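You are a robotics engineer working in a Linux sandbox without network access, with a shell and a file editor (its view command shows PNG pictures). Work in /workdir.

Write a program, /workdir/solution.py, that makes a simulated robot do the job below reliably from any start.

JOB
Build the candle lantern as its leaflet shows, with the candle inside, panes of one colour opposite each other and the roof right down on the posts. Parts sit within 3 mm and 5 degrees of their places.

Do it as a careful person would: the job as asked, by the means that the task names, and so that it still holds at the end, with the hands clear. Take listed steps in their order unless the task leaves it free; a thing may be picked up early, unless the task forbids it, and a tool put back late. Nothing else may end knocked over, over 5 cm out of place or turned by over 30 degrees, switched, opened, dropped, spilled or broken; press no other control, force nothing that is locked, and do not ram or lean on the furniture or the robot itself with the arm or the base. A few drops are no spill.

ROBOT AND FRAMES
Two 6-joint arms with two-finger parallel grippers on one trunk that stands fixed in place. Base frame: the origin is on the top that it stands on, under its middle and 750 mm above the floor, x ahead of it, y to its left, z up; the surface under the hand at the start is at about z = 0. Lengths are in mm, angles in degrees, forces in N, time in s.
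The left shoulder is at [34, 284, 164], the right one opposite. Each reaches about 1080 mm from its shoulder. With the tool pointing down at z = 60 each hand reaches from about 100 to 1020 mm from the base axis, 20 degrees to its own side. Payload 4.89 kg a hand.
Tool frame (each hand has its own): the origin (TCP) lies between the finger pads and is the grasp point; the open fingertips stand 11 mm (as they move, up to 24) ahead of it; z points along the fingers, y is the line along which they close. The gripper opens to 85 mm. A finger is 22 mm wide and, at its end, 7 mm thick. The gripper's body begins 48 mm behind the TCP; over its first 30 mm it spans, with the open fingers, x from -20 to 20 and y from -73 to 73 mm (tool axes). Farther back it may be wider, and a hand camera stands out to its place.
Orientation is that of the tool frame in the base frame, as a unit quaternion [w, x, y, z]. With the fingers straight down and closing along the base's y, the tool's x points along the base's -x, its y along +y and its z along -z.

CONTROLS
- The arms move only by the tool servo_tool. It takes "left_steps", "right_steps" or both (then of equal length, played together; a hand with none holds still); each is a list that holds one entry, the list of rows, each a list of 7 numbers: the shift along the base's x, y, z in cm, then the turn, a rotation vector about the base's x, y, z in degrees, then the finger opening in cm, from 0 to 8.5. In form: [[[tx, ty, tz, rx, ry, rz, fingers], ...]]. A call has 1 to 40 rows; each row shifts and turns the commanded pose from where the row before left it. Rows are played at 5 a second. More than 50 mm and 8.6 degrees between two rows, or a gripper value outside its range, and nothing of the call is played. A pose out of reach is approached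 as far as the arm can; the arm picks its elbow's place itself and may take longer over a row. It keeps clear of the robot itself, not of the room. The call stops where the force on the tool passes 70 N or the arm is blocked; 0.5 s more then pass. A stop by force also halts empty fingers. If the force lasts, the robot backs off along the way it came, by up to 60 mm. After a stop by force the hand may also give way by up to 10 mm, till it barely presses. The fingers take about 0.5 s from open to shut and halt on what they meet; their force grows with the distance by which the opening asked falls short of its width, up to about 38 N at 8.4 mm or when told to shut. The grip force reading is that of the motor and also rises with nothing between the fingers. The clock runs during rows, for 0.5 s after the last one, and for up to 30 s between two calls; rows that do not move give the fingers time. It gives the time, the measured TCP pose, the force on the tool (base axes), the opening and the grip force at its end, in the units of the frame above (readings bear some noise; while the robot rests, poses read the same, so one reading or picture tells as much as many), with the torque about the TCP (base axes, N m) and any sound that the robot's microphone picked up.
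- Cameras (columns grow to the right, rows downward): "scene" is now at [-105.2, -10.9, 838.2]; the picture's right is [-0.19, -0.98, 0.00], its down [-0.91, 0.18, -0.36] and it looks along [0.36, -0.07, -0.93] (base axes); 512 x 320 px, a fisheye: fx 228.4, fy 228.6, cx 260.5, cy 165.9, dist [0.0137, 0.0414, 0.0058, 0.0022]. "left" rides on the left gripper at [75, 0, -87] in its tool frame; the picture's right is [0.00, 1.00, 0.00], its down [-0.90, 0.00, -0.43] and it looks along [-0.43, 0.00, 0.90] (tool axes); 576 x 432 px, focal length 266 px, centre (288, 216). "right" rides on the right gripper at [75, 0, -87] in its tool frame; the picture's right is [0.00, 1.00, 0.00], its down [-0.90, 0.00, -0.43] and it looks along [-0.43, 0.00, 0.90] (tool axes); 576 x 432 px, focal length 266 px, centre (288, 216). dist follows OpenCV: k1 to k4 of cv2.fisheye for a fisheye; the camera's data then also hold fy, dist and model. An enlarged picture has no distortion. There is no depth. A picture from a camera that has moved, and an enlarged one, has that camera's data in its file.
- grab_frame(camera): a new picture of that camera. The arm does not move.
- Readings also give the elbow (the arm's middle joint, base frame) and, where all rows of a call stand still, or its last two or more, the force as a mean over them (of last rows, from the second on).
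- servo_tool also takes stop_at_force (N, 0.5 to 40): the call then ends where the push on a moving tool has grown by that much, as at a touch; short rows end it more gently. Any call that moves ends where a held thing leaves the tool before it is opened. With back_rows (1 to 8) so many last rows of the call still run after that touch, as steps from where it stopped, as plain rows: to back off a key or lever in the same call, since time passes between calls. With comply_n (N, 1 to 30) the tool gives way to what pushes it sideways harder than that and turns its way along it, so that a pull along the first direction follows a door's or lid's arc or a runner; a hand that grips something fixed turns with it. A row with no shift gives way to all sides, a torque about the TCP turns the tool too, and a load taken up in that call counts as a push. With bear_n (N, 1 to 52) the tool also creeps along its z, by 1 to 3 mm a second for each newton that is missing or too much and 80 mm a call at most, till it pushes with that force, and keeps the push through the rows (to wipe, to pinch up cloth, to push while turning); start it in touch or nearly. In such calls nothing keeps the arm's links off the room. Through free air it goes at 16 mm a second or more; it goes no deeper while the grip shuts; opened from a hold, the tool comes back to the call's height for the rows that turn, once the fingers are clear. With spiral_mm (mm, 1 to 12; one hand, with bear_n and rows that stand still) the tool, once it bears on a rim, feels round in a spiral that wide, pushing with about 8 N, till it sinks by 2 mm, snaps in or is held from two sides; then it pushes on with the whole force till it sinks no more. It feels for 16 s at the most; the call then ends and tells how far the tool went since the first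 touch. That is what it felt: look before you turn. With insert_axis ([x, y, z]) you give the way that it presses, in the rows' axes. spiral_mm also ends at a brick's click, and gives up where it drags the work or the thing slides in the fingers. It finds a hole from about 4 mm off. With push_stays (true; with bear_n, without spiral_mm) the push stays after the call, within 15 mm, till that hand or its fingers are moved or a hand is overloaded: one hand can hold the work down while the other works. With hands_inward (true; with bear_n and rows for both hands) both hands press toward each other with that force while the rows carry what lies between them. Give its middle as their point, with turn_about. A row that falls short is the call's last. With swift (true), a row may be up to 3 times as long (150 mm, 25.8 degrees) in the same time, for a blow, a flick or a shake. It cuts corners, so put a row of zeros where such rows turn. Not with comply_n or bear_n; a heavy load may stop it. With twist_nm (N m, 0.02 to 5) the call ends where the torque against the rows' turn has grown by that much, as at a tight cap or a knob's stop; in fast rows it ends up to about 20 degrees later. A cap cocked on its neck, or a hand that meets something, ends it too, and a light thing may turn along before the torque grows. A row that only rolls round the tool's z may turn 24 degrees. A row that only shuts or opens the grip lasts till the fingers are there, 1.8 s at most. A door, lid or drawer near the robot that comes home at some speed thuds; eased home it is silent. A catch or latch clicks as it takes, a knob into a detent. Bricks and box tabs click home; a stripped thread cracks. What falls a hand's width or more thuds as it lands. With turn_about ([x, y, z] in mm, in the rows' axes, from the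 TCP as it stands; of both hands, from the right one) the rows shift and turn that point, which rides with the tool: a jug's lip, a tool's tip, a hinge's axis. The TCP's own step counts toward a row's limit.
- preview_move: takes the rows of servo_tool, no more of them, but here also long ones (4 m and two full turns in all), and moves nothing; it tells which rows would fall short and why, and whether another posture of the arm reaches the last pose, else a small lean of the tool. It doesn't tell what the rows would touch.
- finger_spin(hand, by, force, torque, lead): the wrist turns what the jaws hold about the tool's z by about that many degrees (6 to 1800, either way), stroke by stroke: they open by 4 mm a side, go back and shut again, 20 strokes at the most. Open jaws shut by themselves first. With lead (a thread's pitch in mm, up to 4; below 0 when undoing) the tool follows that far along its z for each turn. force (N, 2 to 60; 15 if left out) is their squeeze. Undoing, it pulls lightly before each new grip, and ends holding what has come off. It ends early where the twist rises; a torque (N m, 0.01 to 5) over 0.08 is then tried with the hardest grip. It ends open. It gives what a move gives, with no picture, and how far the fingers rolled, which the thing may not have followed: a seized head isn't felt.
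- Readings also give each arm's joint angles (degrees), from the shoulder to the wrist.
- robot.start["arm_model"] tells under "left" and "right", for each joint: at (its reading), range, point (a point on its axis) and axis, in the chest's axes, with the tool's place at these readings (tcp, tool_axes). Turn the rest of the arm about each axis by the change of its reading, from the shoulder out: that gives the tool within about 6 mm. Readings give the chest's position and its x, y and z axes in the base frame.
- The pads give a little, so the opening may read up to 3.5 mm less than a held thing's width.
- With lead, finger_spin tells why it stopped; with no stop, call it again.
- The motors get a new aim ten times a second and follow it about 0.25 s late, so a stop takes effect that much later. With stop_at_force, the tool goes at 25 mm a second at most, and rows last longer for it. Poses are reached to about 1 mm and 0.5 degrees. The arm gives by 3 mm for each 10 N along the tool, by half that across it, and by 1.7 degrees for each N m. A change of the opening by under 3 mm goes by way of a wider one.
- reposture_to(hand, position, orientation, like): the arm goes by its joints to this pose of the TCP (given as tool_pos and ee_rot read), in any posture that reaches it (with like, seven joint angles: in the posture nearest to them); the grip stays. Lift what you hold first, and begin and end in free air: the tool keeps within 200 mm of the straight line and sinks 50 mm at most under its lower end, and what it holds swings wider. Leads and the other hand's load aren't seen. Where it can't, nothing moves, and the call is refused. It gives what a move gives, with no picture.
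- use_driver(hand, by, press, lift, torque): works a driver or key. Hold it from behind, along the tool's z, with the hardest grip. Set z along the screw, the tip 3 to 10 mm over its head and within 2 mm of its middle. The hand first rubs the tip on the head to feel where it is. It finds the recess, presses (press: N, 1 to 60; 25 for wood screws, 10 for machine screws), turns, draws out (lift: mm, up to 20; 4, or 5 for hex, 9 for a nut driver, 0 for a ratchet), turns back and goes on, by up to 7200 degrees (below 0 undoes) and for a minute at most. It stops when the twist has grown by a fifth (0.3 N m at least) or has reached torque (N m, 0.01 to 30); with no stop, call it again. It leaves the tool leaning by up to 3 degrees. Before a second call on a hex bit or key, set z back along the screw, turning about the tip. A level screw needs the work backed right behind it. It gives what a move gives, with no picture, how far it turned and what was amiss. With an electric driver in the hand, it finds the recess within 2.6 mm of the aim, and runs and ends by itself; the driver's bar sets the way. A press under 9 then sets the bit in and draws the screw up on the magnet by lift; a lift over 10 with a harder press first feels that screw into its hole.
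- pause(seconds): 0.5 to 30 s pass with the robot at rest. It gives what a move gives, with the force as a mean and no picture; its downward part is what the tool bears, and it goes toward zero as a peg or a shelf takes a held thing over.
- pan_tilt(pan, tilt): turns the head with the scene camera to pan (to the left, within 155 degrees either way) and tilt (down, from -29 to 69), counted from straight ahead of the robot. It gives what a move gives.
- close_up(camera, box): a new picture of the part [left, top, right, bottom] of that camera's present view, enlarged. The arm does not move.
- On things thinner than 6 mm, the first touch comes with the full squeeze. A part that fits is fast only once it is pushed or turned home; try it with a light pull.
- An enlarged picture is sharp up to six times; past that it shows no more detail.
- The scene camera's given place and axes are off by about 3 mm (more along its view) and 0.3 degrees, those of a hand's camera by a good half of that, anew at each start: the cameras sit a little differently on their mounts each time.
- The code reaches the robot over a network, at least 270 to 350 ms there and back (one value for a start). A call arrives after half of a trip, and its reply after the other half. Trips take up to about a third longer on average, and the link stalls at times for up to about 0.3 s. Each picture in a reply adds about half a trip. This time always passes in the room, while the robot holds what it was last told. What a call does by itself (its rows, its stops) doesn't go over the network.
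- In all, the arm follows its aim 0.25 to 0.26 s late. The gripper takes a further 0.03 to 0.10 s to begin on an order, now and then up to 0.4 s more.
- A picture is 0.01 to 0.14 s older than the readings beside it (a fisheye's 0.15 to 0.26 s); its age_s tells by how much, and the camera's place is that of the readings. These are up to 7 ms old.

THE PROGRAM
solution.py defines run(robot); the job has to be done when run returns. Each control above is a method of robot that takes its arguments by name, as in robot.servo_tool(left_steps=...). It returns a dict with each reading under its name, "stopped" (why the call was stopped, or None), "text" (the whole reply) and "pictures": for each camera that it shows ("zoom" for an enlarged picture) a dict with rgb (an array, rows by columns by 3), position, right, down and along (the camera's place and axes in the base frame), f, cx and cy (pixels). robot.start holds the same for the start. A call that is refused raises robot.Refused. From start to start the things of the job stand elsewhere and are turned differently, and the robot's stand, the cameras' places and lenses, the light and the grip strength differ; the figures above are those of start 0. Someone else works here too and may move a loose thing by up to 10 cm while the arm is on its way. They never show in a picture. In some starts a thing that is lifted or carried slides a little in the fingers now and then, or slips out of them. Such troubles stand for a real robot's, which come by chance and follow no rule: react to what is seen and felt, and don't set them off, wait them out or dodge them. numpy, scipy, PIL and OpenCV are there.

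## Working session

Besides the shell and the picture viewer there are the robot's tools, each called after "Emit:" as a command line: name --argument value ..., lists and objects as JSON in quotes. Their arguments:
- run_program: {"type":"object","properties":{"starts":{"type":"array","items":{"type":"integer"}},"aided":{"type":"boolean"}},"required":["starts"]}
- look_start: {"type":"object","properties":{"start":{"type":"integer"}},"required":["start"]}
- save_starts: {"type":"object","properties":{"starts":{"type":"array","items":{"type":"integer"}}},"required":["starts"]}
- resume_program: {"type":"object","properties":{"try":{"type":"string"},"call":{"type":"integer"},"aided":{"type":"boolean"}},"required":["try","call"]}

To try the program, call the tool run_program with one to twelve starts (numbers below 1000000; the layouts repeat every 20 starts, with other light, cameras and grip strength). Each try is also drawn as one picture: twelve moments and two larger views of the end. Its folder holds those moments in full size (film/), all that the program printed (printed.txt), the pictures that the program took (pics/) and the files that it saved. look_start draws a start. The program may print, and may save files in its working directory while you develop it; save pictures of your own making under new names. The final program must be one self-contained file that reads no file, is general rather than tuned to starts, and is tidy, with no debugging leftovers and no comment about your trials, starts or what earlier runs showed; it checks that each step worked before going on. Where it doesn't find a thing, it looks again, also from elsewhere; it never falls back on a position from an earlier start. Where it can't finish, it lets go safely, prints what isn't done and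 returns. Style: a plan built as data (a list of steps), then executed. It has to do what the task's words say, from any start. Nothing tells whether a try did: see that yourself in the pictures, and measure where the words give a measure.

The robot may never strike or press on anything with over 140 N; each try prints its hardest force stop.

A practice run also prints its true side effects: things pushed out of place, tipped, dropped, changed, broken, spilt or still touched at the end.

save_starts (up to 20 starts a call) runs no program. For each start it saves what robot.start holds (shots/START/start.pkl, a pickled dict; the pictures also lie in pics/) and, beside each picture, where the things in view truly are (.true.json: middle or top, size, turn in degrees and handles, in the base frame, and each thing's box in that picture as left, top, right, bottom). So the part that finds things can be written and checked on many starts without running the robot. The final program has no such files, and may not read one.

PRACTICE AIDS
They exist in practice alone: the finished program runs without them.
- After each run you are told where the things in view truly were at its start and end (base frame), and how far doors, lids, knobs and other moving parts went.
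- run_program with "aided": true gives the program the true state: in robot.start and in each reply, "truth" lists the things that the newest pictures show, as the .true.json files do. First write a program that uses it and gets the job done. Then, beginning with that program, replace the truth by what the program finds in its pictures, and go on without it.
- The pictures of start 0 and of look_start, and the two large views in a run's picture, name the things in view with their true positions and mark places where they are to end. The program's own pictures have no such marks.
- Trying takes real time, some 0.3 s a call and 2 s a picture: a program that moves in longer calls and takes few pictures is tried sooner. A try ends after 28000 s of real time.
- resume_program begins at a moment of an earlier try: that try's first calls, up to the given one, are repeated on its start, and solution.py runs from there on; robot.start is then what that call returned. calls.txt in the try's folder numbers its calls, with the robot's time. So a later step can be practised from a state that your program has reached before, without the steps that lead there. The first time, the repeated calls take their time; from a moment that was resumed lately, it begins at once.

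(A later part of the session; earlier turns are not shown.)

```bash
cd /workdir; cat src/d_arm.py src/e_room.py transfer_dev.py
```

```text
# ---------------------------------------------------------------- the arms

UPPER_ARM, FOREARM, WRIST_OFFSET, WRIST_LINK, HAND_LENGTH = 425, 392, 134, 100, 242
WIDE_OPEN = 85.0
# Balls along each link (count, radius): column, shoulder, upper arm, elbow, forearm, three wrist links.
LINKS = [(3, 66), (3, 60), (8, 50), (4, 60), (10, 42), (4, 42), (4, 42), (5, 42)]
LINK_OF_BALL = np.repeat(np.arange(len(LINKS)), [count for count, _ in LINKS])
SHOULDER, UPPER, FORE, WRIST, HAND = 1, 2, 4, 6, 8


def hand_balls(opening):
    """Rows of x, y, z and radius in the tool's axes: fingers, body and camera."""
    half, tip = opening / 2, 24 - 13 * (opening / WIDE_OPEN) ** 2
    finger = [(x, half + 4 + k, tip - 5 - 14 * k, 5 + k) for k in range(3) for x in (-6, 6)]
    finger += [(0, half + 18, tip - 48, 13), (0, half / 2 + 40, -55, 15), (0, 48, -76, 19), (0, 18, -72, 24)]
    mirrored = [(x, -y, z, radius) for x, y, z, radius in finger]
    return np.array(finger + mirrored + [(80, 0, -98, 30), (48, 0, -108, 24)], float)


class Arm:
    """One arm: its readings, where its links are for a pose of the tool, and its moves."""

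    def __init__(self, robot, name):
        self.robot, self.name = robot, name
        self.side = 1 if name == "left" else -1
        self.foot = np.add(robot.start["chest position"], robot.start["arm_model"][name]["point"][0])
        self.read(robot.start)
        self.aim, self.opening = self.pose, WIDE_OPEN
        self.mount, self.calibrated = CAMERA_MOUNT, False

    def read(self, reply):
        w, *xyz = reply[f"{self.name}_ee_rot"]
        self.pose = Pose(reply[f"{self.name}_tool_pos"], Rotation.from_quat([*xyz, w]).as_matrix())
        self.force = np.array(reply.get(f"{self.name}_mean force", reply[f"{self.name}_force"]))
        self.width = reply[f"{self.name}_grip_width"]

    def bearing(self, wrist):
        """Heading (radians) and reach of the arm with its wrist at this offset from the foot."""
        reach = np.sqrt(np.maximum(wrist[..., 0] ** 2 + wrist[..., 1] ** 2 - WRIST_OFFSET ** 2, 1))
        return np.arctan2(wrist[..., 1], wrist[..., 0]) + self.side * np.arctan2(WRIST_OFFSET, reach), reach

    def balls(self, poses, carried):
        """Centres (pose, ball, 3), radii and links of balls that cover the arm, and which poses it can take."""
        p, R = np.array([pose.p for pose in poses]), np.array([pose.R for pose in poses])
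        along = R[:, :, 2]
        wrist = p - HAND_LENGTH * along - self.foot
        heading, reach = self.bearing(wrist)
        ahead = np.stack([np.cos(heading), np.sin(heading), 0 * heading], -1)
        inward = -self.side * np.cross(Z, ahead)
        link = unit(np.cross(along, np.cross(Z, ahead)))
        end = wrist - WRIST_LINK * link - WRIST_OFFSET * inward
        span = length(end)
        pitch = np.arctan2(end[:, 2], (end * ahead).sum(-1)) + np.arccos(
            np.clip((UPPER_ARM ** 2 + span ** 2 - FOREARM ** 2) / (2 * UPPER_ARM * span), -1, 1))
        elbow = UPPER_ARM * (np.cos(pitch)[:, None] * ahead + np.sin(pitch)[:, None] * Z)
        possible = ((reach > 50) & (span > 130) & (span < 800) & (np.abs(heading) < 2.8)
                    & ((R[:, :, 0] * link).sum(-1) < 0.96) & (np.abs((along * inward).sum(-1)) < 0.9))
        ends = [(0 * end - 100 * Z, 0 * end + 15 * Z), (60 * inward, 150 * inward),
                (138 * inward + elbow * 0.14, 138 * inward + elbow), (elbow + 147 * inward, elbow + 15 * inward),
                (elbow + 7 * inward, end + 7 * inward), (end + 7 * inward, end + WRIST_OFFSET * inward),
                (wrist - 115 * link, wrist + 10 * link), (wrist - 15 * along, wrist + 135 * along)]
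        links = [self.foot + np.linspace(a, b, count, axis=1) for (a, b), (count, _) in zip(ends, LINKS)]
        centres = np.concatenate(links + [p[:, None] + carried[:, :3] @ R.transpose(0, 2, 1)], 1)
        radii = np.append([LINKS[k][1] for k in LINK_OF_BALL], carried[:, 3])
        return centres, radii, np.append(LINK_OF_BALL, [HAND] * len(carried)), possible

    def stance(self, pose):
        """Heading, reach, height, and the hand's yaw (from the heading), lean and roll."""
        heading, reach = self.bearing(pose(-HAND_LENGTH * Z) - self.foot)
        yaw, lean, roll = hand_angles(pose)
        return np.array([np.degrees(heading), reach, pose.p[2], wrap(yaw - np.degrees(heading)), lean, roll])

    def pose_in(self, stance):
        heading, reach, height, yaw, lean, roll = stance
        wrist = upright(*self.foot, heading)([reach, -self.side * WRIST_OFFSET, 0])
        pose = hand_pose(wrist, heading + yaw, lean, roll)
        return Pose(pose(HAND_LENGTH * Z), pose.R).at_height(height)

    def path(self, start, way, step=40.0, swing=7.5):
        """Poses through the way: straight over short stretches, else swinging round the foot."""
        poses = []
        for goal in way:
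            first, last = self.stance(start), self.stance(goal)
            straight = length((goal.p - start.p)[:2]) < 80

            def between(share):
                pose = self.pose_in(first + share * (last - first))
                return Pose(start.p + share * (goal.p - start.p), pose.R) if straight else pose

            samples = [between(share) for share in np.linspace(0, 1, 7)]
            need = max(max(length(b.p - a.p) / step, angle_between(a, b) / swing)
                       for a, b in zip(samples, samples[1:]))
            count = max(1, int(np.ceil(6 * need)))
            poses += [between(k / count) for k in range(1, count)] + [goal]
            start = goal
        return poses

    def rows(self, poses):
        return [[float(value) for value in (*(b.p - a.p) / 10, *turn_vector(b.R @ a.R.T), self.opening / 10)]
                for a, b in zip([self.aim] + poses, poses)]

    def move(self, *way, step=40.0, rest=0, touch=None):
        """Goes the way. With touch (N) it tells whether it got through; any other stop is trouble."""
        poses = self.path(self.aim, way, step)
        poses += [poses[-1] if poses else self.aim] * rest
        options = {"stop_at_force": touch} if touch else {}
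        for first in range(0, len(poses), 40):
            stretch = poses[first:first + 40]
            reply = self.robot.servo_tool(**{f"{self.name}_steps": [self.rows(stretch)]}, **options)
            self.read(reply)
            if touch and "as much as was asked" in (reply["stopped"] or ""):
                played = self.path(self.aim, stretch, 0.5)
                self.aim = min(played, key=lambda pose: length(pose.p - self.pose.p))
                return False
            self.aim = stretch[-1]
            if reply["stopped"] or length(self.pose.p - self.aim.p) > 15:
                self.aim = self.pose
                raise Trouble(f"the {self.name} arm stopped short: {reply['stopped'] or 'out of reach'}")
        return True

    def settle(self, goal, step=40.0):
        """Goes to the goal and makes up for what the readings still lack."""
        self.move(goal, step=step, rest=3)
        for _ in range(2):
            if length((self.pose.p - goal.p)[:2]) < 0.6 and abs(self.pose.p[2] - goal.p[2]) < 1.2:
                break
            self.aim = Pose(self.pose.p, goal.R)
            self.move(goal, rest=2)

    def set_fingers(self, opening):
        self.opening = opening
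        self.move(rest=3)


# ---------------------------------------------------------------- room to move

CLUTTER_HEIGHT = 140        # whatever else is on the table may be this high
TRUNK = [Thing(Kind("trunk", (150, 60, 110), 180), upright(3, 0)),
         Thing(Kind("mast", (90, 40, 900), 180), upright(-65, 0))]
# Places for an idle arm: heading towards the other arm, reach, height.
RESTS = [(0, 400, 400), (-12, 400, 400), (-35, 400, 400), (0, 380, 620), (20, 380, 620), (40, 380, 620),
         (55, 330, 660)]


def least_gap(centres, radii, other_centres, other_radii):
    gaps = length(centres[:, :, None] - other_centres[:, None]) - radii[:, None] - other_radii
    return gaps.min((1, 2))


@dataclass(eq=False)
class Leg:
    """Poses of one arm that lie close together, as above a part and at it."""
    arm: Arm
    poses: list
    carried: np.ndarray
    cost: float = 0
    floor: float = CLUTTER_HEIGHT
    ignore: Thing = None
    note: object = None
    prices: list = None                             # for each rest of the other arm
    accepted: dict = field(default_factory=dict)    # by the robot, for each rest asked about


class Room:
    """What is known to be free, and ways through it."""

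    def __init__(self, robot):
        self.robot = robot
        self.arms = left, right = [Arm(robot, "left"), Arm(robot, "right")]
        self.things = []
        centres, radii = zip(*(arm.balls([arm.pose], hand_balls(arm.opening))[:2] for arm in self.arms))
        centres, radii = np.hstack(centres)[0], np.hstack(radii)
        self.front = (centres[:, 0] + radii).max()
        self.sides = [min(right.foot[1] - 120, (centres[:, 1] - radii).min() - 10),
                      max(left.foot[1] + 120, (centres[:, 1] + radii).max() + 10)]

    def other(self, arm):
        return self.arms[arm is self.arms[0]]

    @staticmethod
    def rests(arm):
        return [arm.aim] + [arm.pose_in([-arm.side * heading, reach, z, 0, 0, 0]) for heading, reach, z in RESTS]

    def carried(self, arm):
        """Balls of the hand as it is now, with what it holds."""
        held = [thing for thing in self.things if thing.on is arm]
        return self.hand_with(held[0].kind, held[0].place) if held else hand_balls(arm.opening)

    @staticmethod
    def hand_with(kind, place):
        balls = kind.balls()
        return np.vstack([hand_balls(kind.width), np.column_stack([place(balls[:, :3]), balls[:, 3]])])

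    def gaps(self, arm, poses, carried, floor=CLUTTER_HEIGHT, ignore=None):
        """For each pose the spare room (mm) to the surroundings, and that to the arm itself."""
        centres, radii, link, possible = arm.balls(poses, carried)
        front = max([self.front] + [thing.pose.p[0] + 150 for thing in self.things if not thing.on])
        x, y, z = np.moveaxis(centres, -1, 0)
        gaps = [front - x, y - self.sides[0] - 8, self.sides[1] - y - 8,
                z - np.select([link <= UPPER, link <= WRIST], [-100, CLUTTER_HEIGHT], floor)]
        gaps += [part.distance(centres) - 8 for part in TRUNK]
        gaps += [thing.distance(centres) - np.where((link > SHOULDER) & (radii > 20), 8, 1)
                 for thing in self.things if thing is not ignore and not isinstance(thing.on, Arm)]
        own = [least_gap(centres[:, near], radii[near], centres[:, far], radii[far]) - spare for near, far, spare
               in ((link <= UPPER, link >= WRIST, 10), (link == FORE, link == HAND, 0))]
        return np.where(possible, (np.min(gaps, 0) - radii).min(1), -100), np.min(own, 0)

    def gaps_between(self, arm, poses, carried, other_pose):
        other = self.other(arm)
        return least_gap(*arm.balls(poses, carried)[:2], *other.balls([other_pose], self.carried(other))[:2]) - 5

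    def route(self, arm, start, goal, carried, other_pose, ignore=None):
        """A clear way from start to goal, or None. Ways that keep well off the robot come first."""
        def gaps(poses):
            outer, own = self.gaps(arm, poses, carried, ignore=ignore)
            return np.array([outer, np.minimum(own, self.gaps_between(arm, poses, carried, other_pose))])

        ends = gaps([start, goal])
        if ends[:, 1].min() < 0:
            return None
        needed = np.minimum(ends.min(1) - 1, [0, 30])
        first, last = arm.stance(start), arm.stance(goal)
        top = max(first[2], last[2])
        ways = itertools.chain(
            [[]], ([start.at_height(z), goal.at_height(z)] for z in (top, top + 60)),
            ([arm.pose_in([at[0], reach, max(top, 280) + rise, *(first[3:] + last[3:]) / 2]) for at in stops]
             for rise in (0, 150) for reach in (450, 380, 520) for stops in ([(first + last) / 2], [first, last])))
        tight = None
        for way in ways:
            spare = gaps(arm.path(start, way + [goal])).min(1)
            if (spare >= needed).all():
                return way + [goal]
            if tight is None and (spare >= np.minimum(needed, 0)).all():
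                tight = way + [goal]
        return tight

    def travel(self, arm, goal, rest=0):
        way = self.route(arm, arm.aim, goal, self.carried(arm), self.other(arm).aim)
        if way is None:
            raise Trouble(f"no clear way for the {arm.name} arm")
        arm.move(*way, rest=rest)

    def make_way(self, arm, rest):
        """Sends the other arm to its rest; this one steps aside first if it has to."""
        other = self.other(arm)
        if rest is other.aim:
            return
        for aside in self.rests(arm):
            if self.route(other, other.aim, rest, self.carried(other), aside) and (
                    aside is arm.aim or self.route(arm, arm.aim, aside, self.carried(arm), other.aim)):
                if aside is not arm.aim:
                    self.travel(arm, aside)
                self.travel(other, rest)
                return
        raise Trouble(f"the {other.name} arm cannot make way")

    def accepts(self, leg, rest):
        """Whether the robot itself finds the leg in reach, with the other arm at that rest."""
        arm, other = leg.arm, self.other(leg.arm)
        aside = self.rests(arm)[0 if rest is other.aim else 1]
        way = self.route(arm, aside, leg.poses[0], hand_balls(0), rest) or []
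        first, second = arm.path(arm.aim, [aside], 300, 60), other.path(other.aim, [rest], 300, 60)
        third = arm.path(aside, way + leg.poses, 150, 45)
        rows = {f"{arm.name}_steps": [arm.rows(first + [aside] * len(second) + third)],
                f"{other.name}_steps": [other.rows([other.aim] * len(first) + second + [rest] * len(third))]}
        try:
            return "every row is in reach" in self.robot.preview_move(**rows)["text"]
        except self.robot.Refused:
            return False

    def choose(self, options):
        """Of these tuples of legs the cheapest that has room, and the rest for the other arm; or None."""
        rests = {arm: [pose for pose in self.rests(self.other(arm)) if pose is self.other(arm).aim
                       or self.gaps(self.other(arm), [pose], self.carried(self.other(arm)))[0][0] >= 0]
                 for arm in self.arms}

        def prices(leg):
            if leg.prices is None:
                outer, own = np.min(self.gaps(leg.arm, leg.poses, leg.carried, leg.floor, leg.ignore), 1)
                leg.prices = np.full(len(rests[leg.arm]), np.inf)
                for k, rest in enumerate(rests[leg.arm] if min(outer, own) >= 0 else []):
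                    spare = min(own, self.gaps_between(leg.arm, leg.poses, leg.carried, rest).min())
                    if spare >= 0:
                        leg.prices[k] = max(0, 40 - spare) + max(0, 4 - outer) + 1.5 * k
            return leg.prices

        def accepted(leg, k):
            if k not in leg.accepted:
                leg.accepted[k] = self.accepts(leg, rests[leg.arm][k])
            return leg.accepted[k]

        queue = [(sum(leg.cost for leg in legs), index, -1) for index, legs in enumerate(options)]
        heapq.heapify(queue)
        while queue:
            cost, index, k = heapq.heappop(queue)
            legs = options[index]
            arm = legs[0].arm
            if k < 0:
                if all(np.isfinite(prices(leg)).any() for leg in legs):
                    for k, price in enumerate(sum(prices(leg) for leg in legs)):
                        if np.isfinite(price):
                            heapq.heappush(queue, (cost + price, index, k))
            elif all(accepted(leg, k) for leg in legs) and all(
                    self.route(arm, a.poses[-1], b.poses[0], b.carried, rests[arm][k], a.ignore)
                    for a, b in zip(legs, legs[1:])):
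                return legs, rests[arm][k]
        return None


LOOK_HEIGHT = 185


def carry_height(kind, grip, seat):
    """Of the tool, so that the part's foot is clear of the table's things and of its seat."""
    return max(CLUTTER_HEIGHT + 16, seat.p[2] + kind.depth + 24) + grip.p[2]


def strain(arm, pose):
    """How far a pose is from an easy one, as a cost."""
    stance = arm.stance(pose)
    return 0.05 * abs(hand_angles(pose)[0]) + 0.03 * abs(stance[3]) + 0.05 * abs(stance[1] - 420)


def transfer_options(room, base, part, seats):
    """Pairs of legs: one to take the part, noted with the grip, and one to seat it, with the tool's pose in the base."""
    kind, options = part.kind, []
    opened = hand_balls(kind.opening)
    turns = [upright(0, 0, 0, yaw) for yaw in range(0, 360, kind.symmetry)]
    for arm, lean, rise in itertools.product(room.arms, (0, 8, 16, 24, 32, -8, -16, -24, -32), kind.rises):
        hold = hand_pose(Z * (kind.grip_height + rise + abs(lean) * (0.2 if kind is ROOF else 0)), 0, lean)
        high, cost = carry_height(kind, hold, seats[0]), abs(lean) * (1 if lean > 0 else 1.5) + rise
        takes, puts = [], []
        for spin in turns:
            pose = part.pose * spin * hold
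            takes.append(Leg(arm, [pose.at_height(LOOK_HEIGHT), pose.shifted(Z * 40), pose.shifted(-2 * Z),
                                   pose.at_height(high)], opened, cost + strain(arm, pose), 2, part, spin * hold))
            for seat in seats:
                pose = base.pose * seat * spin * hold
                puts.append(Leg(arm, [pose.at_height(high), pose.shifted(Z * 40), pose.shifted(-2 * Z)], opened,
                                strain(arm, pose), 2, part, seat * spin * hold))
        options += itertools.product(*([leg for leg in legs if abs(hand_angles(leg.poses[0])[0]) < 125]
                                       for legs in (takes, puts)))
    return options
```

```bash
cd /workdir; cat aided2.py; cat logs.py lm.py; cat layouts.txt
```

```text
import pickle, types, time
LOG=[]
WALL={0:-597,4:-597,8:-597,1:-645,2:-645,17:-745,16:-845}
BASES={0:(313,-35),1:(224,-156),2:(387,-57),4:(367,-112),8:(289,-70),16:(401,-282),17:(426,-249)}
def log(tag,h,pic,truth,room=None,**k):
    d={k:v for k,v in pic.items() if k!='rgb'}; d['png']=cv2.imencode('.png',pic['rgb'])[1]
    things=room and [(t.kind.name,t.colour,t.pose.p,t.pose.R,'arm' if isinstance(t.on,Arm) else t.on and t.on.kind.name) for t in room.things]
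    LOG.append(dict(tag=tag,hand=h and h.name,tool=h and (h.pose.p,h.pose.R),width=h and h.width,pic=d,truth=truth,things=things,**k))
def view_options(arms,target,distance,yaws=(0,30,-30,60,-60,90,-90),leans=(15,5,25,35),aside=0):
    out=[]
    for arm,(i,yaw),(j,lean) in itertools.product(arms,enumerate(yaws),enumerate(leans)):
        R=hand_pose(Z*0,yaw,lean).R
        pose=Pose(target-R@(CAMERA_MOUNT(unit(np.array([aside,-0.12,1]))*distance)),R)
        out.append((Leg(arm,[pose],hand_balls(85),i*2+j*3+0.03*abs(arm.stance(pose)[1]-420)),))
    return out
def run(robot):
    try: run2(robot)
    finally: pickle.dump(LOG,open('log.pkl','wb'))
def run2(robot):
    room=Room(robot); L,R=room.arms
    known={}
    def shot(s,tag,P=None,mag=1,**k):
        if mag==1: r=robot.grab_frame(camera=s.name); pic=r['pictures'][s.name]
        else:
            q=(s.pose*CAMERA_MOUNT).inverse()(P); u,v=q[:2]/q[2]*265.7+[288,216]; w,h=288/mag,216/mag
            u=np.clip(u,w,576-w); v=np.clip(v,h,432-h)
            r=robot.close_up(camera=s.name,box=[int(u-w),int(v-h),int(u+w),int(v+h)]); pic=r['pictures']['zoom']
        log(tag,s,pic,r.get('truth'),room,**k)
        return r.get('truth',[])
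    def learn(tr):
        for t in tr:
            lst=known.setdefault(t['name'],[])
            if t['name'] in('lantern post','lantern pane'):
                if all(np.linalg.norm(np.array(t['centre'])-u['centre'])>15 for u in lst) and len(lst)<4: lst.append(t)
            else: known[t['name']]=[t]
    learn(robot.start['truth'])
    b=known['lantern base'][0]['centre']
    for k,v in BASES.items():
        if abs(v[0]-b[0])+abs(v[1]-b[1])<4: room.sides[0]=min(room.sides[0],WALL[k]+8)
    for h in (L,R):
        shot(h,'start'); h.move(h.aim.at_height(max(h.aim.p[2],360)))
    for h in (L,R):
        room.travel(h,h.pose_in([0,300,430,0,25,0]) if 0 else hand_pose(h.foot*[1,1,0]+[290,-h.side*134,430],0,28),rest=2); learn(shot(h,'survey'))
    robot.pan_tilt(pan=0,tilt=69)
    for box in ([150,70,290,210],[240,70,380,210],[156,50,356,250]):
        r=robot.close_up(camera='scene',box=box); log('scene',None,r['pictures']['zoom'],r['truth']); learn(r['truth'])
    def tp(t): return upright(*t['centre'][:2],t['foot_top_z'][0],t['yaw'])
    def near(tr,name,p):
        c=[t for t in tr if t['name']==name]
        return min(c,key=lambda t:np.linalg.norm(np.array(t['centre'])-p)) if c else None
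    def snap(pose,old,sym):
        return upright(*pose.p,old.yaw+wrap(pose.yaw-old.yaw,sym))
    base=Thing(BASE,tp(known['lantern base'][0]))
    block=Thing(BLOCK,upright(*np.mean([t['centre'][:2] for t in known['lantern post']],0),0,known['lantern post'][0]['yaw']))
    print({k:len(v) for k,v in known.items()})
    rack=Thing(RACK,tp(known['pane block'][0]) if 'pane block' in known else upright(*np.mean([t['centre'][:2] for t in known['lantern pane']],0),0,known['lantern pane'][0]['yaw']))
    room.things=[base,block,rack,Thing(CANDLE,tp(known['lantern candle'][0])),Thing(ROOF,tp(known['lantern roof'][0]))]
    room.things+=[Thing(POST,s,block) for s in BLOCK_SOCKETS]+[Thing(PANE,s,rack,c) for s,c in zip(RACK_SLOTS,('amber','blue','blue','amber'))]
    NAMES={BASE:'lantern base',BLOCK:'post block',RACK:'pane block',CANDLE:'lantern candle',ROOF:'lantern roof',POST:'lantern post',PANE:'lantern pane'}
    def update(tr,where):
        moved=[]
        for t in room.things:
            if t.on is None:
                u=near(tr,NAMES[t.kind],t.middle)
                if u and (length(tp(u).p-t.place.p)>1.5 or (t.kind is not CANDLE and abs(wrap(u['yaw']-t.place.yaw,t.kind.symmetry))>1.5)):
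                    print('  MOVED',where,t.kind.name,np.round(t.place.p),round(t.place.yaw),u['centre'],u['yaw'],u['tilt'])
                    if length(tp(u).p-t.place.p)>8: moved.append(t)
                    t.place=snap(tp(u),t.place,t.kind.symmetry)
        return moved
    def calibrate(h):
        h.calibrated=True
        for yaws,dist,aside in (((0,15,-15),270,0),((75,60,45,90,30),270,.25),((-75,-60,-45,-90,-30),270,.25),((0,15,-15),250,-.35)):
            c=room.choose(view_options([h],base.pose(Z*28),dist,yaws,aside=aside))
            if not c: print('  no cal view',yaws); continue
            room.make_way(h,c[1]); room.travel(h,c[0][0].poses[0],rest=3)
            update(shot(h,'cal',base.pose(Z*28),2.4),'cal')
    steps=[(CANDLE,'',[RECESS])]+[(POST,'',BASE_SOCKETS)]*4+[(PANE,'amber',GROOVES[0::2])]*2+[(PANE,'blue',GROOVES[1::2])]*2+[(ROOF,'',[POST_TOPS])]
    for kind,col,seats in steps:
      name=NAMES[kind]
      seats=[s for s in seats if not any(t.on is base and length(t.place.p-s.p)<5 for t in room.things)]
      part=[t for t in room.things if t.kind is kind and t.colour==col and t.on is not base][0]
      h=None
      try:
        for attempt in range(4):
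            c=room.choose(transfer_options(room,base,part,seats))
            if c is None: raise Trouble('no plan')
            (la,lb),rest=c; h=la.arm; g=la.note; tr=types.SimpleNamespace(seat=lb.note*g.inverse())
            if not h.calibrated: calibrate(h); continue
            print(kind.name,h.name,np.round(hand_angles(part.pose*g)),np.round(hand_angles(base.pose*tr.seat*g)))
            room.make_way(h,rest); h.opening=85
            room.travel(h,(part.pose*g).at_height(LOOK_HEIGHT),rest=3)
            m=update(shot(h,'hover '+kind.name,(part.on or part).middle*.5+part.middle*.5,1.6),'hover')
            if not m: break
        h.opening=kind.opening; grasp=part.pose*g
        h.settle(grasp.shifted(Z*45))
        if not h.move(grasp,step=5,touch=8): print('  TOUCH on way down',h.pose.p-grasp.p)
        h.set_fingers(0)
        part.place,part.on=h.pose.inverse()*part.pose,h
        def inhand(tag):
            t=shot(h,tag+' '+kind.name,part.pose(Z*kind.size[2]*.4),1.5 if kind is not ROOF else 1.1)
            update(t,tag)
            u=near(t,name,part.middle)
            if u is None: print('  ',tag,'not seen',h.width); return None
            d=np.array(u['centre'])-part.middle-Z*(2.5 if kind is CANDLE else 0); dd=d@h.pose.R
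            dy=wrap(u['yaw']-part.pose.yaw,kind.symmetry)*(kind is not CANDLE)
            if length(dd)>2 or u['tilt']>1 or abs(dy)>2: print('   SLIDE',tag,'tool',np.round(dd,1),'world',np.round(d,1),'tilt',u['tilt'],'dyaw',round(dy),'w',h.width,u['centre'] if length(dd)>20 else '')
            return u
        if abs(h.width-kind.width)>2: print('  GRIP',h.width)
        inhand('held0')
        try:
            h.move(h.aim.shifted(Z*25),step=10)
            high=carry_height(kind,g,tr.seat)
            h.move(h.aim.at_height(high),step=30)
            seat=lambda: base.pose*tr.seat*part.place.inverse()
            room.travel(h,seat().at_height(high),rest=1); inhand('carried')
            h.settle(seat().shifted(Z*(kind.depth+15)),step=20); u=inhand('above')
            shot(h,'target '+kind.name)
            if u is None or h.width<1.5: raise Trouble('lost')
            d=np.array(u['centre'])-part.middle-Z*(2.5 if kind is CANDLE else 0); d*=np.abs(d)>1.3
            goal=seat().shifted(-d); depth=kind.depth
            h.settle(goal.shifted(Z*(depth+3)),step=6)
            ok=h.move(goal.shifted(Z*max(depth-6,1.5)),step=1.5,touch=8 if kind is PANE else 14)
            if ok and depth>8: ok=h.move(goal.shifted(Z*3),step=5,touch=12)
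            if ok: h.move(goal.shifted(-Z*2),step=1.5,rest=3)
            print('   seat',ok,round(time.process_time()),np.round(h.pose.p-goal.p,1),h.force)
            inhand('seated')
        except Trouble as e:
            print('  TROUBLE carrying',e,np.round(h.pose.p),h.width); t=shot(h,'lost0')
            robot.pause(seconds=1)
            h.opening=85; h.move(h.aim.at_height(300)); t=shot(h,'lost')+robot.grab_frame(camera='scene')['truth']
            print([(u['name'],u['centre'],u['size'],u['tilt'],u['yaw']) for u in t if u['name']==name and (u['tilt']>5 or kind in (CANDLE,ROOF))])
            part.on,part.place=base,tr.seat; continue
        h.set_fingers(kind.opening); part.on,part.place=base,tr.seat
        h.move(h.aim.shifted(Z*50),step=15); h.opening=85; h.move(h.aim.at_height(max(LOOK_HEIGHT+15,h.aim.p[2]+25)),rest=3)
        t=shot(h,'after '+kind.name,base.pose(Z*70),1.4); update(t,'after')
        u=near(t,name,part.middle)
        if u is None or length(np.array(u['centre'])-part.middle)>3.5: print('   BAD PLACE',u and (np.round(base.pose.inverse()(u['centre']),1),u['tilt']))
      except Trouble as e:
        print('  TROUBLE',e)
        part.on,part.place=base,seats[0]
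        if h: h.opening=85; h.move(h.aim.at_height(max(h.aim.p[2],220)))
    c=room.choose(view_options(room.arms,base.pose(Z*90),300,leans=(-20,-10,0)))
    if c:
        h=c[0][0].arm; room.make_way(h,c[1]); room.travel(h,c[0][0].poses[0],rest=2); shot(h,'final',base.pose(Z*90),1.5)
import pickle,cv2,numpy as np,glob,re
from PIL import Image
def load(run):
    L=pickle.load(open(run+'/log.pkl','rb'))
    for i,l in enumerate(L): l['i']=i; l['run']=run.split('/')[-1]
    return L
def rgb(l): return cv2.imdecode(l['pic']['png'],1)
def sheet(ims,nc,out='pics/a.png',size=(576,432),labels=None):
    o=[]
    for k,im in enumerate(ims):
        im=cv2.resize(im,size,interpolation=cv2.INTER_AREA) if size else im.copy()
        if labels: cv2.putText(im,labels[k],(5,16),0,.5,(255,255,0),1)
        o.append(im)
    while len(o)%nc: o.append(o[0]*0)
    Image.fromarray(np.vstack([np.hstack(o[k:k+nc]) for k in range(0,len(o),nc)])).save(out)
RUNS=sorted(glob.glob('runs/011_*')+glob.glob('runs/014_*'))
import sys,pickle,cv2,numpy as np
from PIL import Image
# usage: lm.py log out ncols idx...
L=pickle.load(open(sys.argv[1],'rb')); nc=int(sys.argv[3]); ims=[]
for k in sys.argv[4:]:
    l=L[int(k)]; im=cv2.imdecode(l['pic']['png'],1)
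    im=cv2.resize(im,(576,432)) if im.shape[:2]!=(432,576) else im.copy()
    cv2.putText(im,f"{k} {l['tag']} {l['hand']}",(5,16),0,.55,(255,255,0),1); ims.append(im)
while len(ims)%nc: ims.append(ims[0]*0)
Image.fromarray(np.vstack([np.hstack(ims[k:k+nc]) for k in range(0,len(ims),nc)])).save(sys.argv[2])
--- 0 [525.8, 195.5, 343.5] [566.5, -417.9, 296.8] [-11.2, 68.8] [-105.2  -10.9  838.2] [0.1, -0.2, 163.7]
   lantern base [313, -35, 14] [116, 116, 28] 158.0 
   lantern post [357, 99, 69] [18, 18, 119] -91.0 
   lantern post [358, 159, 69] [18, 18, 119] -91.0 
   lantern post [298, 159, 69] [18, 18, 119] -91.0 
   lantern post [297, 99, 69] [18, 18, 119] -91.0 
   lantern pane [225, -298, 56] [70, 3, 96] -82.0 
   lantern pane [320, -286, 56] [70, 3, 96] -82.0 
   lantern pane [272, -292, 56] [70, 3, 96] -82.0 
   lantern candle [188, -136, 28] [40, 40, 55] -6.0 
   lantern roof [154, 138, 32] [107, 107, 64] 171.0 
   wick rod [369, 366, 71] [15, 15, 126] 90.0 
   lantern leaflet [595, -35, 133] [420, 193, 265] -89.0 
   wick rod [313, 368, 71] [15, 15, 126] 90.0 
   wick rod [367, 422, 71] [15, 15, 126] 90.0 
   post block [328, 129, 14] [104, 104, 28] -91.0 
   rod block [340, 395, 20] [100, 100, 40] -90.0 
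--- 1 [474.3, 16.1, 285.5] [518.7, -474.7, 277.0] [11.9, 68.8] [-105.3   11.5  838.2] [0.0, -0.1, 164.1]
   lantern base [224, -156, 14] [116, 116, 28] 69.0 
   lantern post [409, 89, 69] [18, 18, 119] -99.0 
   lantern post [418, 148, 69] [18, 18, 119] -99.0 
   lantern post [359, 157, 69] [18, 18, 119] -99.0 
   lantern post [349, 98, 69] [18, 18, 119] -99.0 
   lantern pane [325, -327, 56] [70, 3, 96] -67.0 
   lantern pane [280, -345, 56] [70, 3, 96] -67.0 
   lantern candle [22, -205, 28] [40, 40, 55] -174.0 
   lantern roof [244, 40, 32] [107, 107, 64] -174.0 
   lantern leaflet [509, -206, 133] [420, 193, 265] -81.0 
   post block [384, 123, 14] [104, 104, 28] -99.0 
   pane block [258, -354, 13] [92, 192, 26] -67.0 
--- 2 [558.0, 57.1, 259.1] [522.8, -375.6, 319.6] [13.6, 68.5] [-105.4   13.2  838.4] [-0.1, -0.0, 164.1]
   lantern base [387, -57, 14] [116, 116, 28] 111.0 
   lantern post [402, 104, 69] [18, 18, 119] -80.0 
   lantern post [392, 163, 69] [18, 18, 119] -80.0 
   lantern post [333, 153, 69] [18, 18, 119] -80.0 
   lantern post [343, 94, 69] [18, 18, 119] -80.0 
   lantern pane [310, -305, 56] [70, 3, 96] -116.0 
   lantern pane [354, -326, 56] [70, 3, 96] -116.0 
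   lantern pane [440, -367, 56] [70, 3, 96] -116.0 
   lantern pane [397, -346, 56] [70, 3, 96] -116.0 
   lantern candle [200, -170, 28] [40, 40, 55] 65.0 
   lantern roof [174, 33, 32] [107, 107, 64] 38.0 
   lantern leaflet [610, -52, 133] [420, 193, 265] -88.0 
   post block [367, 129, 14] [104, 104, 28] -80.0 
   wick rod [419, 316, 71] [15, 15, 126] 90.0 
   pane block [375, -336, 13] [92, 192, 26] -116.0 
   rod block [390, 345, 20] [100, 100, 40] -90.0 
--- 3 [485.0, 282.0, 303.4] [534.3, -171.8, 248.6] [-11.9, 58.3] [-92.9 -14.1 849.6] [0.1, 0.1, 164.2]
   lantern base [170, 19, 14] [116, 116, 28] 77.0 
   lantern post [348, 179, 69] [18, 18, 119] -85.0 
   lantern post [343, 239, 69] [18, 18, 119] -85.0 
   lantern post [283, 234, 69] [18, 18, 119] -85.0 
   lantern post [288, 174, 69] [18, 18, 119] -85.0 
   lantern pane [171, -254, 56] [70, 3, 96] -69.0 
   lantern pane [216, -236, 56] [70, 3, 96] -69.0 
   lantern pane [305, -202, 56] [70, 3, 96] -69.0 
   lantern pane [261, -219, 56] [70, 3, 96] -69.0 
   lantern candle [51, -165, 28] [40, 40, 55] 172.0 
   lantern roof [174, 211, 32] [107, 107, 64] 80.0 
   lantern leaflet [463, -86, 133] [420, 193, 265] -91.0 
   wick rod [269, 416, 71] [15, 15, 126] 90.0 
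   post block [315, 206, 14] [104, 104, 28] -85.0 
   wick rod [267, 472, 71] [15, 15, 126] 90.0 
   wick rod [213, 418, 71] [15, 15, 126] 90.0 
--- 4 [557.0, 67.4, 350.1] [595.9, -369.3, 283.6] [7.3, 58.4] [-92.1   8.6 849.5] [0.1, 0.1, 163.8]
   lantern base [367, -112, 14] [116, 116, 28] -26.0 
   lantern post [444, 103, 69] [18, 18, 119] -66.0 
   lantern post [420, 158, 69] [18, 18, 119] -66.0 
   lantern post [365, 133, 69] [18, 18, 119] -66.0 
   lantern post [390, 78, 69] [18, 18, 119] -66.0 
   lantern pane [331, -300, 56] [70, 3, 96] -96.0 
   lantern pane [379, -305, 56] [70, 3, 96] -96.0 
   lantern pane [475, -315, 56] [70, 3, 96] -96.0 
   lantern pane [427, -310, 56] [70, 3, 96] -96.0 
   lantern candle [240, -192, 28] [40, 40, 55] -146.0 
   lantern roof [231, 112, 32] [107, 107, 64] -84.0 
   lantern leaflet [643, -101, 133] [420, 193, 265] -88.0 
   pane block [403, -307, 13] [92, 192, 26] -96.0 
   post block [405, 118, 14] [104, 104, 28] -66.0 
   wick rod [419, 316, 71] [15, 15, 126] 90.0 
   wick rod [417, 372, 71] [15, 15, 126] 90.0 
--- 5 [528.6, 188.2, 292.4] [513.0, -227.4, 331.0] [26.3, 62.7] [-103.1   28.1  844.5] [0.1, -0.0, 163.8]
   lantern base [402, -76, 14] [116, 116, 28] -9.0 
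   lantern post [401, 164, 69] [18, 18, 119] -127.0 
   lantern post [437, 212, 69] [18, 18, 119] -127.0 
   lantern post [388, 248, 69] [18, 18, 119] -127.0 
   lantern post [353, 200, 69] [18, 18, 119] -127.0 
   lantern pane [273, -253, 56] [70, 3, 96] -78.0 
   lantern pane [320, -243, 56] [70, 3, 96] -78.0 
   lantern pane [414, -223, 56] [70, 3, 96] -78.0 
   lantern pane [367, -233, 56] [70, 3, 96] -78.0 
   lantern candle [166, -104, 28] [40, 40, 55] -80.0 
   lantern roof [102, 112, 32] [107, 107, 64] -1.0 
   lantern leaflet [587, -10, 133] [420, 193, 265] -91.0 
   post block [395, 206, 14] [104, 104, 28] -127.0 
   pane block [343, -238, 13] [92, 192, 26] -78.0 
   rod block [340, 445, 20] [100, 100, 40] -90.0 
--- 6 [598.1, 242.4, 339.1] [514.8, -222.7, 294.7] [18.6, 68.1] [-106.1   18.1  838.9] [-0.1, -0.0, 164.1]
   lantern base [311, 25, 14] [116, 116, 28] -13.0 
   lantern post [410, 225, 69] [18, 18, 119] -59.0 
   lantern post [379, 277, 69] [18, 18, 119] -59.0 
   lantern post [328, 245, 69] [18, 18, 119] -59.0 
   lantern post [359, 194, 69] [18, 18, 119] -59.0 
   lantern pane [334, -231, 56] [70, 3, 96] -96.0 
   lantern pane [382, -236, 56] [70, 3, 96] -96.0 
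   lantern pane [477, -246, 56] [70, 3, 96] -96.0 
   lantern pane [429, -241, 56] [70, 3, 96] -96.0 
   lantern candle [251, -95, 28] [40, 40, 55] 119.0 
   lantern roof [148, 70, 32] [107, 107, 64] 106.0 
   pane block [405, -238, 13] [92, 192, 26] -96.0 
   lantern leaflet [625, -25, 133] [420, 193, 265] -89.0 
   post block [369, 235, 14] [104, 104, 28] -59.0 
   rod block [390, 445, 20] [100, 100, 40] -90.0 
--- 7 [532.1, 177.4, 251.1] [503.7, -247.2, 319.0] [-5.1, 68.8] [-104.3   -5.   838.2] [-0.1, -0.1, 164.1]
   lantern base [284, -32, 14] [116, 116, 28] 49.0 
   lantern post [413, 101, 69] [18, 18, 119] -112.0 
   lantern post [436, 156, 69] [18, 18, 119] -112.0 
   lantern post [380, 179, 69] [18, 18, 119] -112.0 
   lantern post [358, 123, 69] [18, 18, 119] -112.0 
   lantern pane [288, -209, 56] [70, 3, 96] -125.0 
   lantern pane [328, -237, 56] [70, 3, 96] -125.0 
   lantern pane [407, -292, 56] [70, 3, 96] -125.0 
   lantern pane [367, -264, 56] [70, 3, 96] -125.0 
   lantern candle [160, -69, 28] [40, 40, 55] -28.0 
   lantern roof [143, 151, 32] [107, 107, 64] -58.0 
   post block [397, 140, 14] [104, 104, 28] -112.0 
   lantern leaflet [585, -56, 133] [420, 193, 265] -92.0 
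   pane block [348, -251, 13] [92, 192, 26] -125.0 
   wick rod [311, 472, 71] [15, 15, 126] 90.0 
   rod block [340, 445, 20] [100, 100, 40] -90.0 
--- 8 [579.5, 138.5, 331.4] [540.0, -297.8, 354.1] [-18.1, 68.8] [-106.9  -17.5  838.2] [0.1, 0.1, 164.0]
   lantern base [289, -70, 14] [116, 116, 28] 4.0 
   lantern post [415, 142, 69] [18, 18, 119] -97.0 
   lantern post [422, 201, 69] [18, 18, 119] -97.0 
   lantern post [363, 208, 69] [18, 18, 119] -97.0 
   lantern post [356, 149, 69] [18, 18, 119] -97.0 
   lantern pane [201, -330, 56] [70, 3, 96] -63.0 
   lantern pane [244, -309, 56] [70, 3, 96] -63.0 
   lantern pane [329, -265, 56] [70, 3, 96] -63.0 
   lantern pane [286, -287, 56] [70, 3, 96] -63.0 
   lantern candle [143, -149, 28] [40, 40, 55] 76.0 
   lantern roof [182, 98, 32] [107, 107, 64] -7.0 
   lantern leaflet [542, -173, 133] [420, 193, 265] -76.0 
   post block [389, 175, 14] [104, 104, 28] -97.0 
   wick rod [313, 368, 71] [15, 15, 126] 90.0 
   pane block [265, -298, 13] [92, 192, 26] -63.0 
--- 9 [474.7, 299.1, 307.7] [571.8, -178.1, 312.5] [21.3, 54.7] [-92.5  26.4 853.9] [-0.1, 0.0, 164.1]
   lantern base [412, -20, 14] [116, 116, 28] 141.0 
   lantern post [433, 210, 69] [18, 18, 119] -84.0 
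   lantern post [427, 270, 69] [18, 18, 119] -84.0 
   lantern post [368, 264, 69] [18, 18, 119] -84.0 
   lantern post [374, 204, 69] [18, 18, 119] -84.0 
   lantern pane [298, -194, 56] [70, 3, 96] -109.0 
   lantern pane [343, -210, 56] [70, 3, 96] -109.0 
   lantern pane [434, -242, 56] [70, 3, 96] -109.0 
   lantern pane [388, -226, 56] [70, 3, 96] -109.0 
   lantern candle [195, -4, 28] [40, 40, 55] 58.0 
   lantern roof [210, 226, 32] [107, 107, 64] -60.0 
   wick rod [419, 416, 71] [15, 15, 126] 90.0 
   wick rod [363, 418, 71] [15, 15, 126] 90.0 
   wick rod [417, 472, 71] [15, 15, 126] 90.0 
   wick rod [361, 472, 71] [15, 15, 126] 90.0 
   lantern leaflet [623, 13, 133] [420, 193, 265] -85.0 
--- 10 [521.7, 206.3, 285.1] [469.9, -306.7, 272.2] [-29.5, 65.8] [-108.   -29.5  841.1] [0.2, 0.1, 163.9]
   lantern base [264, -40, 14] [116, 116, 28] -60.0 
   lantern post [286, 106, 69] [18, 18, 119] -88.0 
   lantern post [283, 166, 69] [18, 18, 119] -88.0 
   lantern post [223, 164, 69] [18, 18, 119] -88.0 
   lantern post [226, 104, 69] [18, 18, 119] -88.0 
   lantern pane [174, -242, 56] [70, 3, 96] -97.0 
   lantern pane [221, -248, 56] [70, 3, 96] -97.0 
   lantern pane [317, -259, 56] [70, 3, 96] -97.0 
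   lantern pane [269, -253, 56] [70, 3, 96] -97.0 
   lantern candle [80, -68, 28] [40, 40, 55] 102.0 
   lantern roof [55, 129, 32] [107, 107, 64] 166.0 
   lantern leaflet [473, -30, 133] [420, 193, 265] -93.0 
   pane block [245, -250, 13] [92, 192, 26] -97.0 
   wick rod [269, 416, 71] [15, 15, 126] 90.0 
   post block [254, 135, 14] [104, 104, 28] -88.0 
   wick rod [267, 472, 71] [15, 15, 126] 90.0 
--- 11 [549.8, 112.1, 290.3] [445.7, -340.6, 304.0] [19.4, 68.8] [-107.3   18.5  838.1] [0.0, -0.0, 164.0]
   lantern base [219, -89, 14] [116, 116, 28] -140.0 
   lantern post [355, 76, 69] [18, 18, 119] -93.0 
   lantern post [358, 136, 69] [18, 18, 119] -93.0 
   lantern post [298, 140, 69] [18, 18, 119] -93.0 
   lantern post [295, 80, 69] [18, 18, 119] -93.0 
   lantern pane [226, -261, 56] [70, 3, 96] -89.0 
   lantern pane [274, -260, 56] [70, 3, 96] -89.0 
   lantern pane [370, -258, 56] [70, 3, 96] -89.0 
   lantern pane [322, -259, 56] [70, 3, 96] -89.0 
   lantern candle [119, -227, 28] [40, 40, 55] -38.0 
   lantern roof [170, 167, 32] [107, 107, 64] -106.0 
   lantern leaflet [516, -86, 133] [420, 193, 265] -88.0 
   pane block [298, -260, 13] [92, 192, 26] -89.0 
   post block [327, 108, 14] [104, 104, 28] -93.0 
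--- 12 [527.1, 192.0, 274.5] [599.1, -270.4, 281.0] [-24.3, 57.0] [-96.2 -28.9 851.1] [-0.1, -0.2, 164.2]
   lantern base [369, -26, 14] [116, 116, 28] -123.0 
   lantern post [403, 194, 69] [18, 18, 119] -87.0 
   lantern post [399, 253, 69] [18, 18, 119] -87.0 
   lantern post [340, 250, 69] [18, 18, 119] -87.0 
   lantern post [343, 190, 69] [18, 18, 119] -87.0 
   lantern pane [256, -265, 56] [70, 3, 96] -86.0 
   lantern pane [303, -261, 56] [70, 3, 96] -86.0 
   lantern pane [399, -254, 56] [70, 3, 96] -86.0 
   lantern pane [351, -258, 56] [70, 3, 96] -86.0 
   lantern candle [122, -96, 28] [40, 40, 55] -124.0 
   lantern roof [87, 136, 32] [107, 107, 64] 121.0 
   lantern leaflet [597, -59, 133] [420, 193, 265] -92.0 
   post block [371, 222, 14] [104, 104, 28] -87.0 
   wick rod [369, 416, 71] [15, 15, 126] 90.0 
   wick rod [313, 418, 71] [15, 15, 126] 90.0 
   wick rod [367, 472, 71] [15, 15, 126] 90.0 
--- 13 [614.7, 241.7, 307.6] [513.3, -226.4, 299.5] [33.5, 68.8] [-113.3   30.8  838.2] [-0.1, -0.1, 164.1]
   lantern base [418, -29, 14] [116, 116, 28] 152.0 
   lantern post [458, 223, 69] [18, 18, 119] -68.0 
   lantern post [435, 279, 69] [18, 18, 119] -68.0 
   lantern post [379, 256, 69] [18, 18, 119] -68.0 
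   lantern post [402, 200, 69] [18, 18, 119] -68.0 
   lantern pane [276, -211, 56] [70, 3, 96] -99.0 
   lantern pane [324, -219, 56] [70, 3, 96] -99.0 
   lantern pane [418, -234, 56] [70, 3, 96] -99.0 
   lantern pane [371, -226, 56] [70, 3, 96] -99.0 
   lantern candle [259, 19, 28] [40, 40, 55] 30.0 
   lantern roof [139, 91, 32] [107, 107, 64] -149.0 
   lantern leaflet [629, -81, 133] [420, 193, 265] -86.0 
   pane block [347, -222, 13] [92, 192, 26] -99.0 
   post block [418, 240, 14] [104, 104, 28] -68.0 
   rod block [390, 445, 20] [100, 100, 40] -90.0 
--- 14 [604.4, 175.7, 247.8] [530.5, -294.3, 338.5] [28.1, 57.0] [-98.3  32.9 851.1] [0.1, 0.0, 164.1]
   lantern base [394, -44, 14] [116, 116, 28] 171.0 
   lantern post [451, 122, 69] [18, 18, 119] -93.0 
   lantern post [455, 182, 69] [18, 18, 119] -93.0 
   lantern post [395, 185, 69] [18, 18, 119] -93.0 
   lantern post [392, 126, 69] [18, 18, 119] -93.0 
   lantern pane [236, -220, 56] [70, 3, 96] -87.0 
   lantern pane [284, -217, 56] [70, 3, 96] -87.0 
   lantern pane [380, -212, 56] [70, 3, 96] -87.0 
   lantern pane [332, -215, 56] [70, 3, 96] -87.0 
   lantern candle [283, -120, 28] [40, 40, 55] 62.0 
   lantern roof [207, 38, 32] [107, 107, 64] 132.0 
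   lantern leaflet [612, -38, 133] [420, 193, 265] -89.0 
   post block [423, 154, 14] [104, 104, 28] -93.0 
   pane block [308, -216, 13] [92, 192, 26] -87.0 
   rod block [390, 445, 20] [100, 100, 40] -90.0 
--- 15 [537.3, 162.6, 254.3] [508.3, -237.8, 244.7] [-2.7, 57.1] [-90.2  -3.3 851.1] [-0.1, 0.0, 164.1]
   lantern base [373, -24, 14] [116, 116, 28] -100.0 
   lantern post [464, 116, 69] [18, 18, 119] -83.0 
   lantern post [457, 175, 69] [18, 18, 119] -83.0 
   lantern post [398, 169, 69] [18, 18, 119] -83.0 
   lantern post [405, 109, 69] [18, 18, 119] -83.0 
   lantern pane [261, -257, 56] [70, 3, 96] -88.0 
   lantern pane [309, -255, 56] [70, 3, 96] -88.0 
   lantern pane [405, -252, 56] [70, 3, 96] -88.0 
   lantern pane [357, -254, 56] [70, 3, 96] -88.0 
   lantern candle [215, -26, 28] [40, 40, 55] -67.0 
   lantern roof [189, 146, 32] [107, 107, 64] 103.0 
   post block [431, 142, 14] [104, 104, 28] -83.0 
   lantern leaflet [620, -23, 133] [420, 193, 265] -87.0 
   pane block [333, -254, 13] [92, 192, 26] -88.0 
   wick rod [419, 416, 71] [15, 15, 126] 90.0 
   rod block [390, 445, 20] [100, 100, 40] -90.0 
--- 16 [559.7, -38.6, 305.1] [310.0, -771.6, 300.2] [-36.9, 68.8] [-115.2  -33.7  838.2] [0.0, 0.2, 164.0]
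   lantern base [401, -282, 14] [116, 116, 28] 144.0 
   lantern post [451, -111, 69] [18, 18, 119] -93.0 
   lantern post [454, -51, 69] [18, 18, 119] -93.0 
   lantern post [394, -48, 69] [18, 18, 119] -93.0 
   lantern post [391, -108, 69] [18, 18, 119] -93.0 
   lantern pane [269, -553, 56] [70, 3, 96] -66.0 
   lantern pane [313, -534, 56] [70, 3, 96] -66.0 
   lantern pane [401, -495, 56] [70, 3, 96] -66.0 
   lantern pane [357, -515, 56] [70, 3, 96] -66.0 
   lantern candle [223, -273, 28] [40, 40, 55] 58.0 
   lantern roof [93, -236, 32] [107, 107, 64] 100.0 
   wick rod [419, 116, 71] [15, 15, 126] 90.0 
   lantern leaflet [619, -227, 133] [420, 193, 265] -88.0 
   wick rod [417, 172, 71] [15, 15, 126] 90.0 
   post block [423, -80, 14] [104, 104, 28] -93.0 
   rod block [390, 145, 20] [100, 100, 40] -90.0 
--- 17 [561.0, -1.4, 343.6] [429.1, -539.5, 343.3] [-8.7, 68.8] [-104.7   -8.5  838.2] [0.1, 0.1, 163.8]
   lantern base [426, -249, 14] [116, 116, 28] -86.0 
   lantern post [444, -57, 69] [18, 18, 119] -69.0 
   lantern post [423, -1, 69] [18, 18, 119] -69.0 
   lantern post [366, -22, 69] [18, 18, 119] -69.0 
   lantern post [387, -78, 69] [18, 18, 119] -69.0 
   lantern pane [283, -437, 56] [70, 3, 96] -108.0 
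   lantern pane [374, -466, 56] [70, 3, 96] -108.0 
   lantern pane [329, -452, 56] [70, 3, 96] -108.0 
   lantern candle [264, -285, 28] [40, 40, 55] -141.0 
   lantern roof [109, -153, 32] [107, 107, 64] -57.0 
   lantern leaflet [631, -220, 133] [420, 193, 265] -92.0 
   wick rod [419, 216, 71] [15, 15, 126] 90.0 
   pane block [306, -444, 13] [92, 192, 26] -108.0 
   post block [405, -39, 14] [104, 104, 28] -69.0 
   wick rod [417, 272, 71] [15, 15, 126] 90.0 
   rod block [390, 245, 20] [100, 100, 40] -90.0 
--- 18 [524.6, 199.0, 317.0] [501.9, -250.6, 339.7] [11.1, 58.0] [-92.4  13.3 850. ] [0.1, -0.1, 164.0]
   lantern base [370, 15, 14] [116, 116, 28] -39.0 
   lantern post [462, 156, 69] [18, 18, 119] -98.0 
   lantern post [470, 216, 69] [18, 18, 119] -98.0 
   lantern post [411, 224, 69] [18, 18, 119] -98.0 
   lantern post [402, 165, 69] [18, 18, 119] -98.0 
   lantern pane [260, -264, 56] [70, 3, 96] -74.0 
   lantern pane [306, -250, 56] [70, 3, 96] -74.0 
   lantern pane [398, -223, 56] [70, 3, 96] -74.0 
   lantern pane [352, -237, 56] [70, 3, 96] -74.0 
   lantern candle [349, -121, 28] [40, 40, 55] -49.0 
   lantern roof [144, 96, 32] [107, 107, 64] 20.0 
   lantern leaflet [635, 55, 133] [420, 193, 265] -91.0 
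   post block [436, 190, 14] [104, 104, 28] -98.0 
   wick rod [419, 416, 71] [15, 15, 126] 90.0 
   wick rod [417, 472, 71] [15, 15, 126] 90.0 
   pane block [329, -243, 13] [92, 192, 26] -74.0 
--- 19 [586.7, 337.4, 343.4] [634.1, -260.2, 300.8] [-20.6, 68.8] [-107.6  -19.7  838.2] [-0.1, 0.2, 164.1]
   lantern base [406, -39, 14] [116, 116, 28] -124.0 
   lantern post [421, 199, 69] [18, 18, 119] -114.0 
   lantern post [446, 254, 69] [18, 18, 119] -114.0 
   lantern post [391, 279, 69] [18, 18, 119] -114.0 
   lantern post [366, 224, 69] [18, 18, 119] -114.0 
   lantern pane [246, -250, 56] [70, 3, 96] -69.0 
   lantern pane [291, -233, 56] [70, 3, 96] -69.0 
   lantern pane [381, -199, 56] [70, 3, 96] -69.0 
   lantern pane [336, -216, 56] [70, 3, 96] -69.0 
   lantern candle [275, -37, 28] [40, 40, 55] 75.0 
   lantern roof [184, 164, 32] [107, 107, 64] 76.0 
   wick rod [419, 416, 71] [15, 15, 126] 90.0 
   wick rod [417, 472, 71] [15, 15, 126] 90.0 
   wick rod [363, 418, 71] [15, 15, 126] 90.0 
   lantern leaflet [629, 107, 133] [420, 193, 265] -89.0 
   wick rod [361, 472, 71] [15, 15, 126] 90.0 
```

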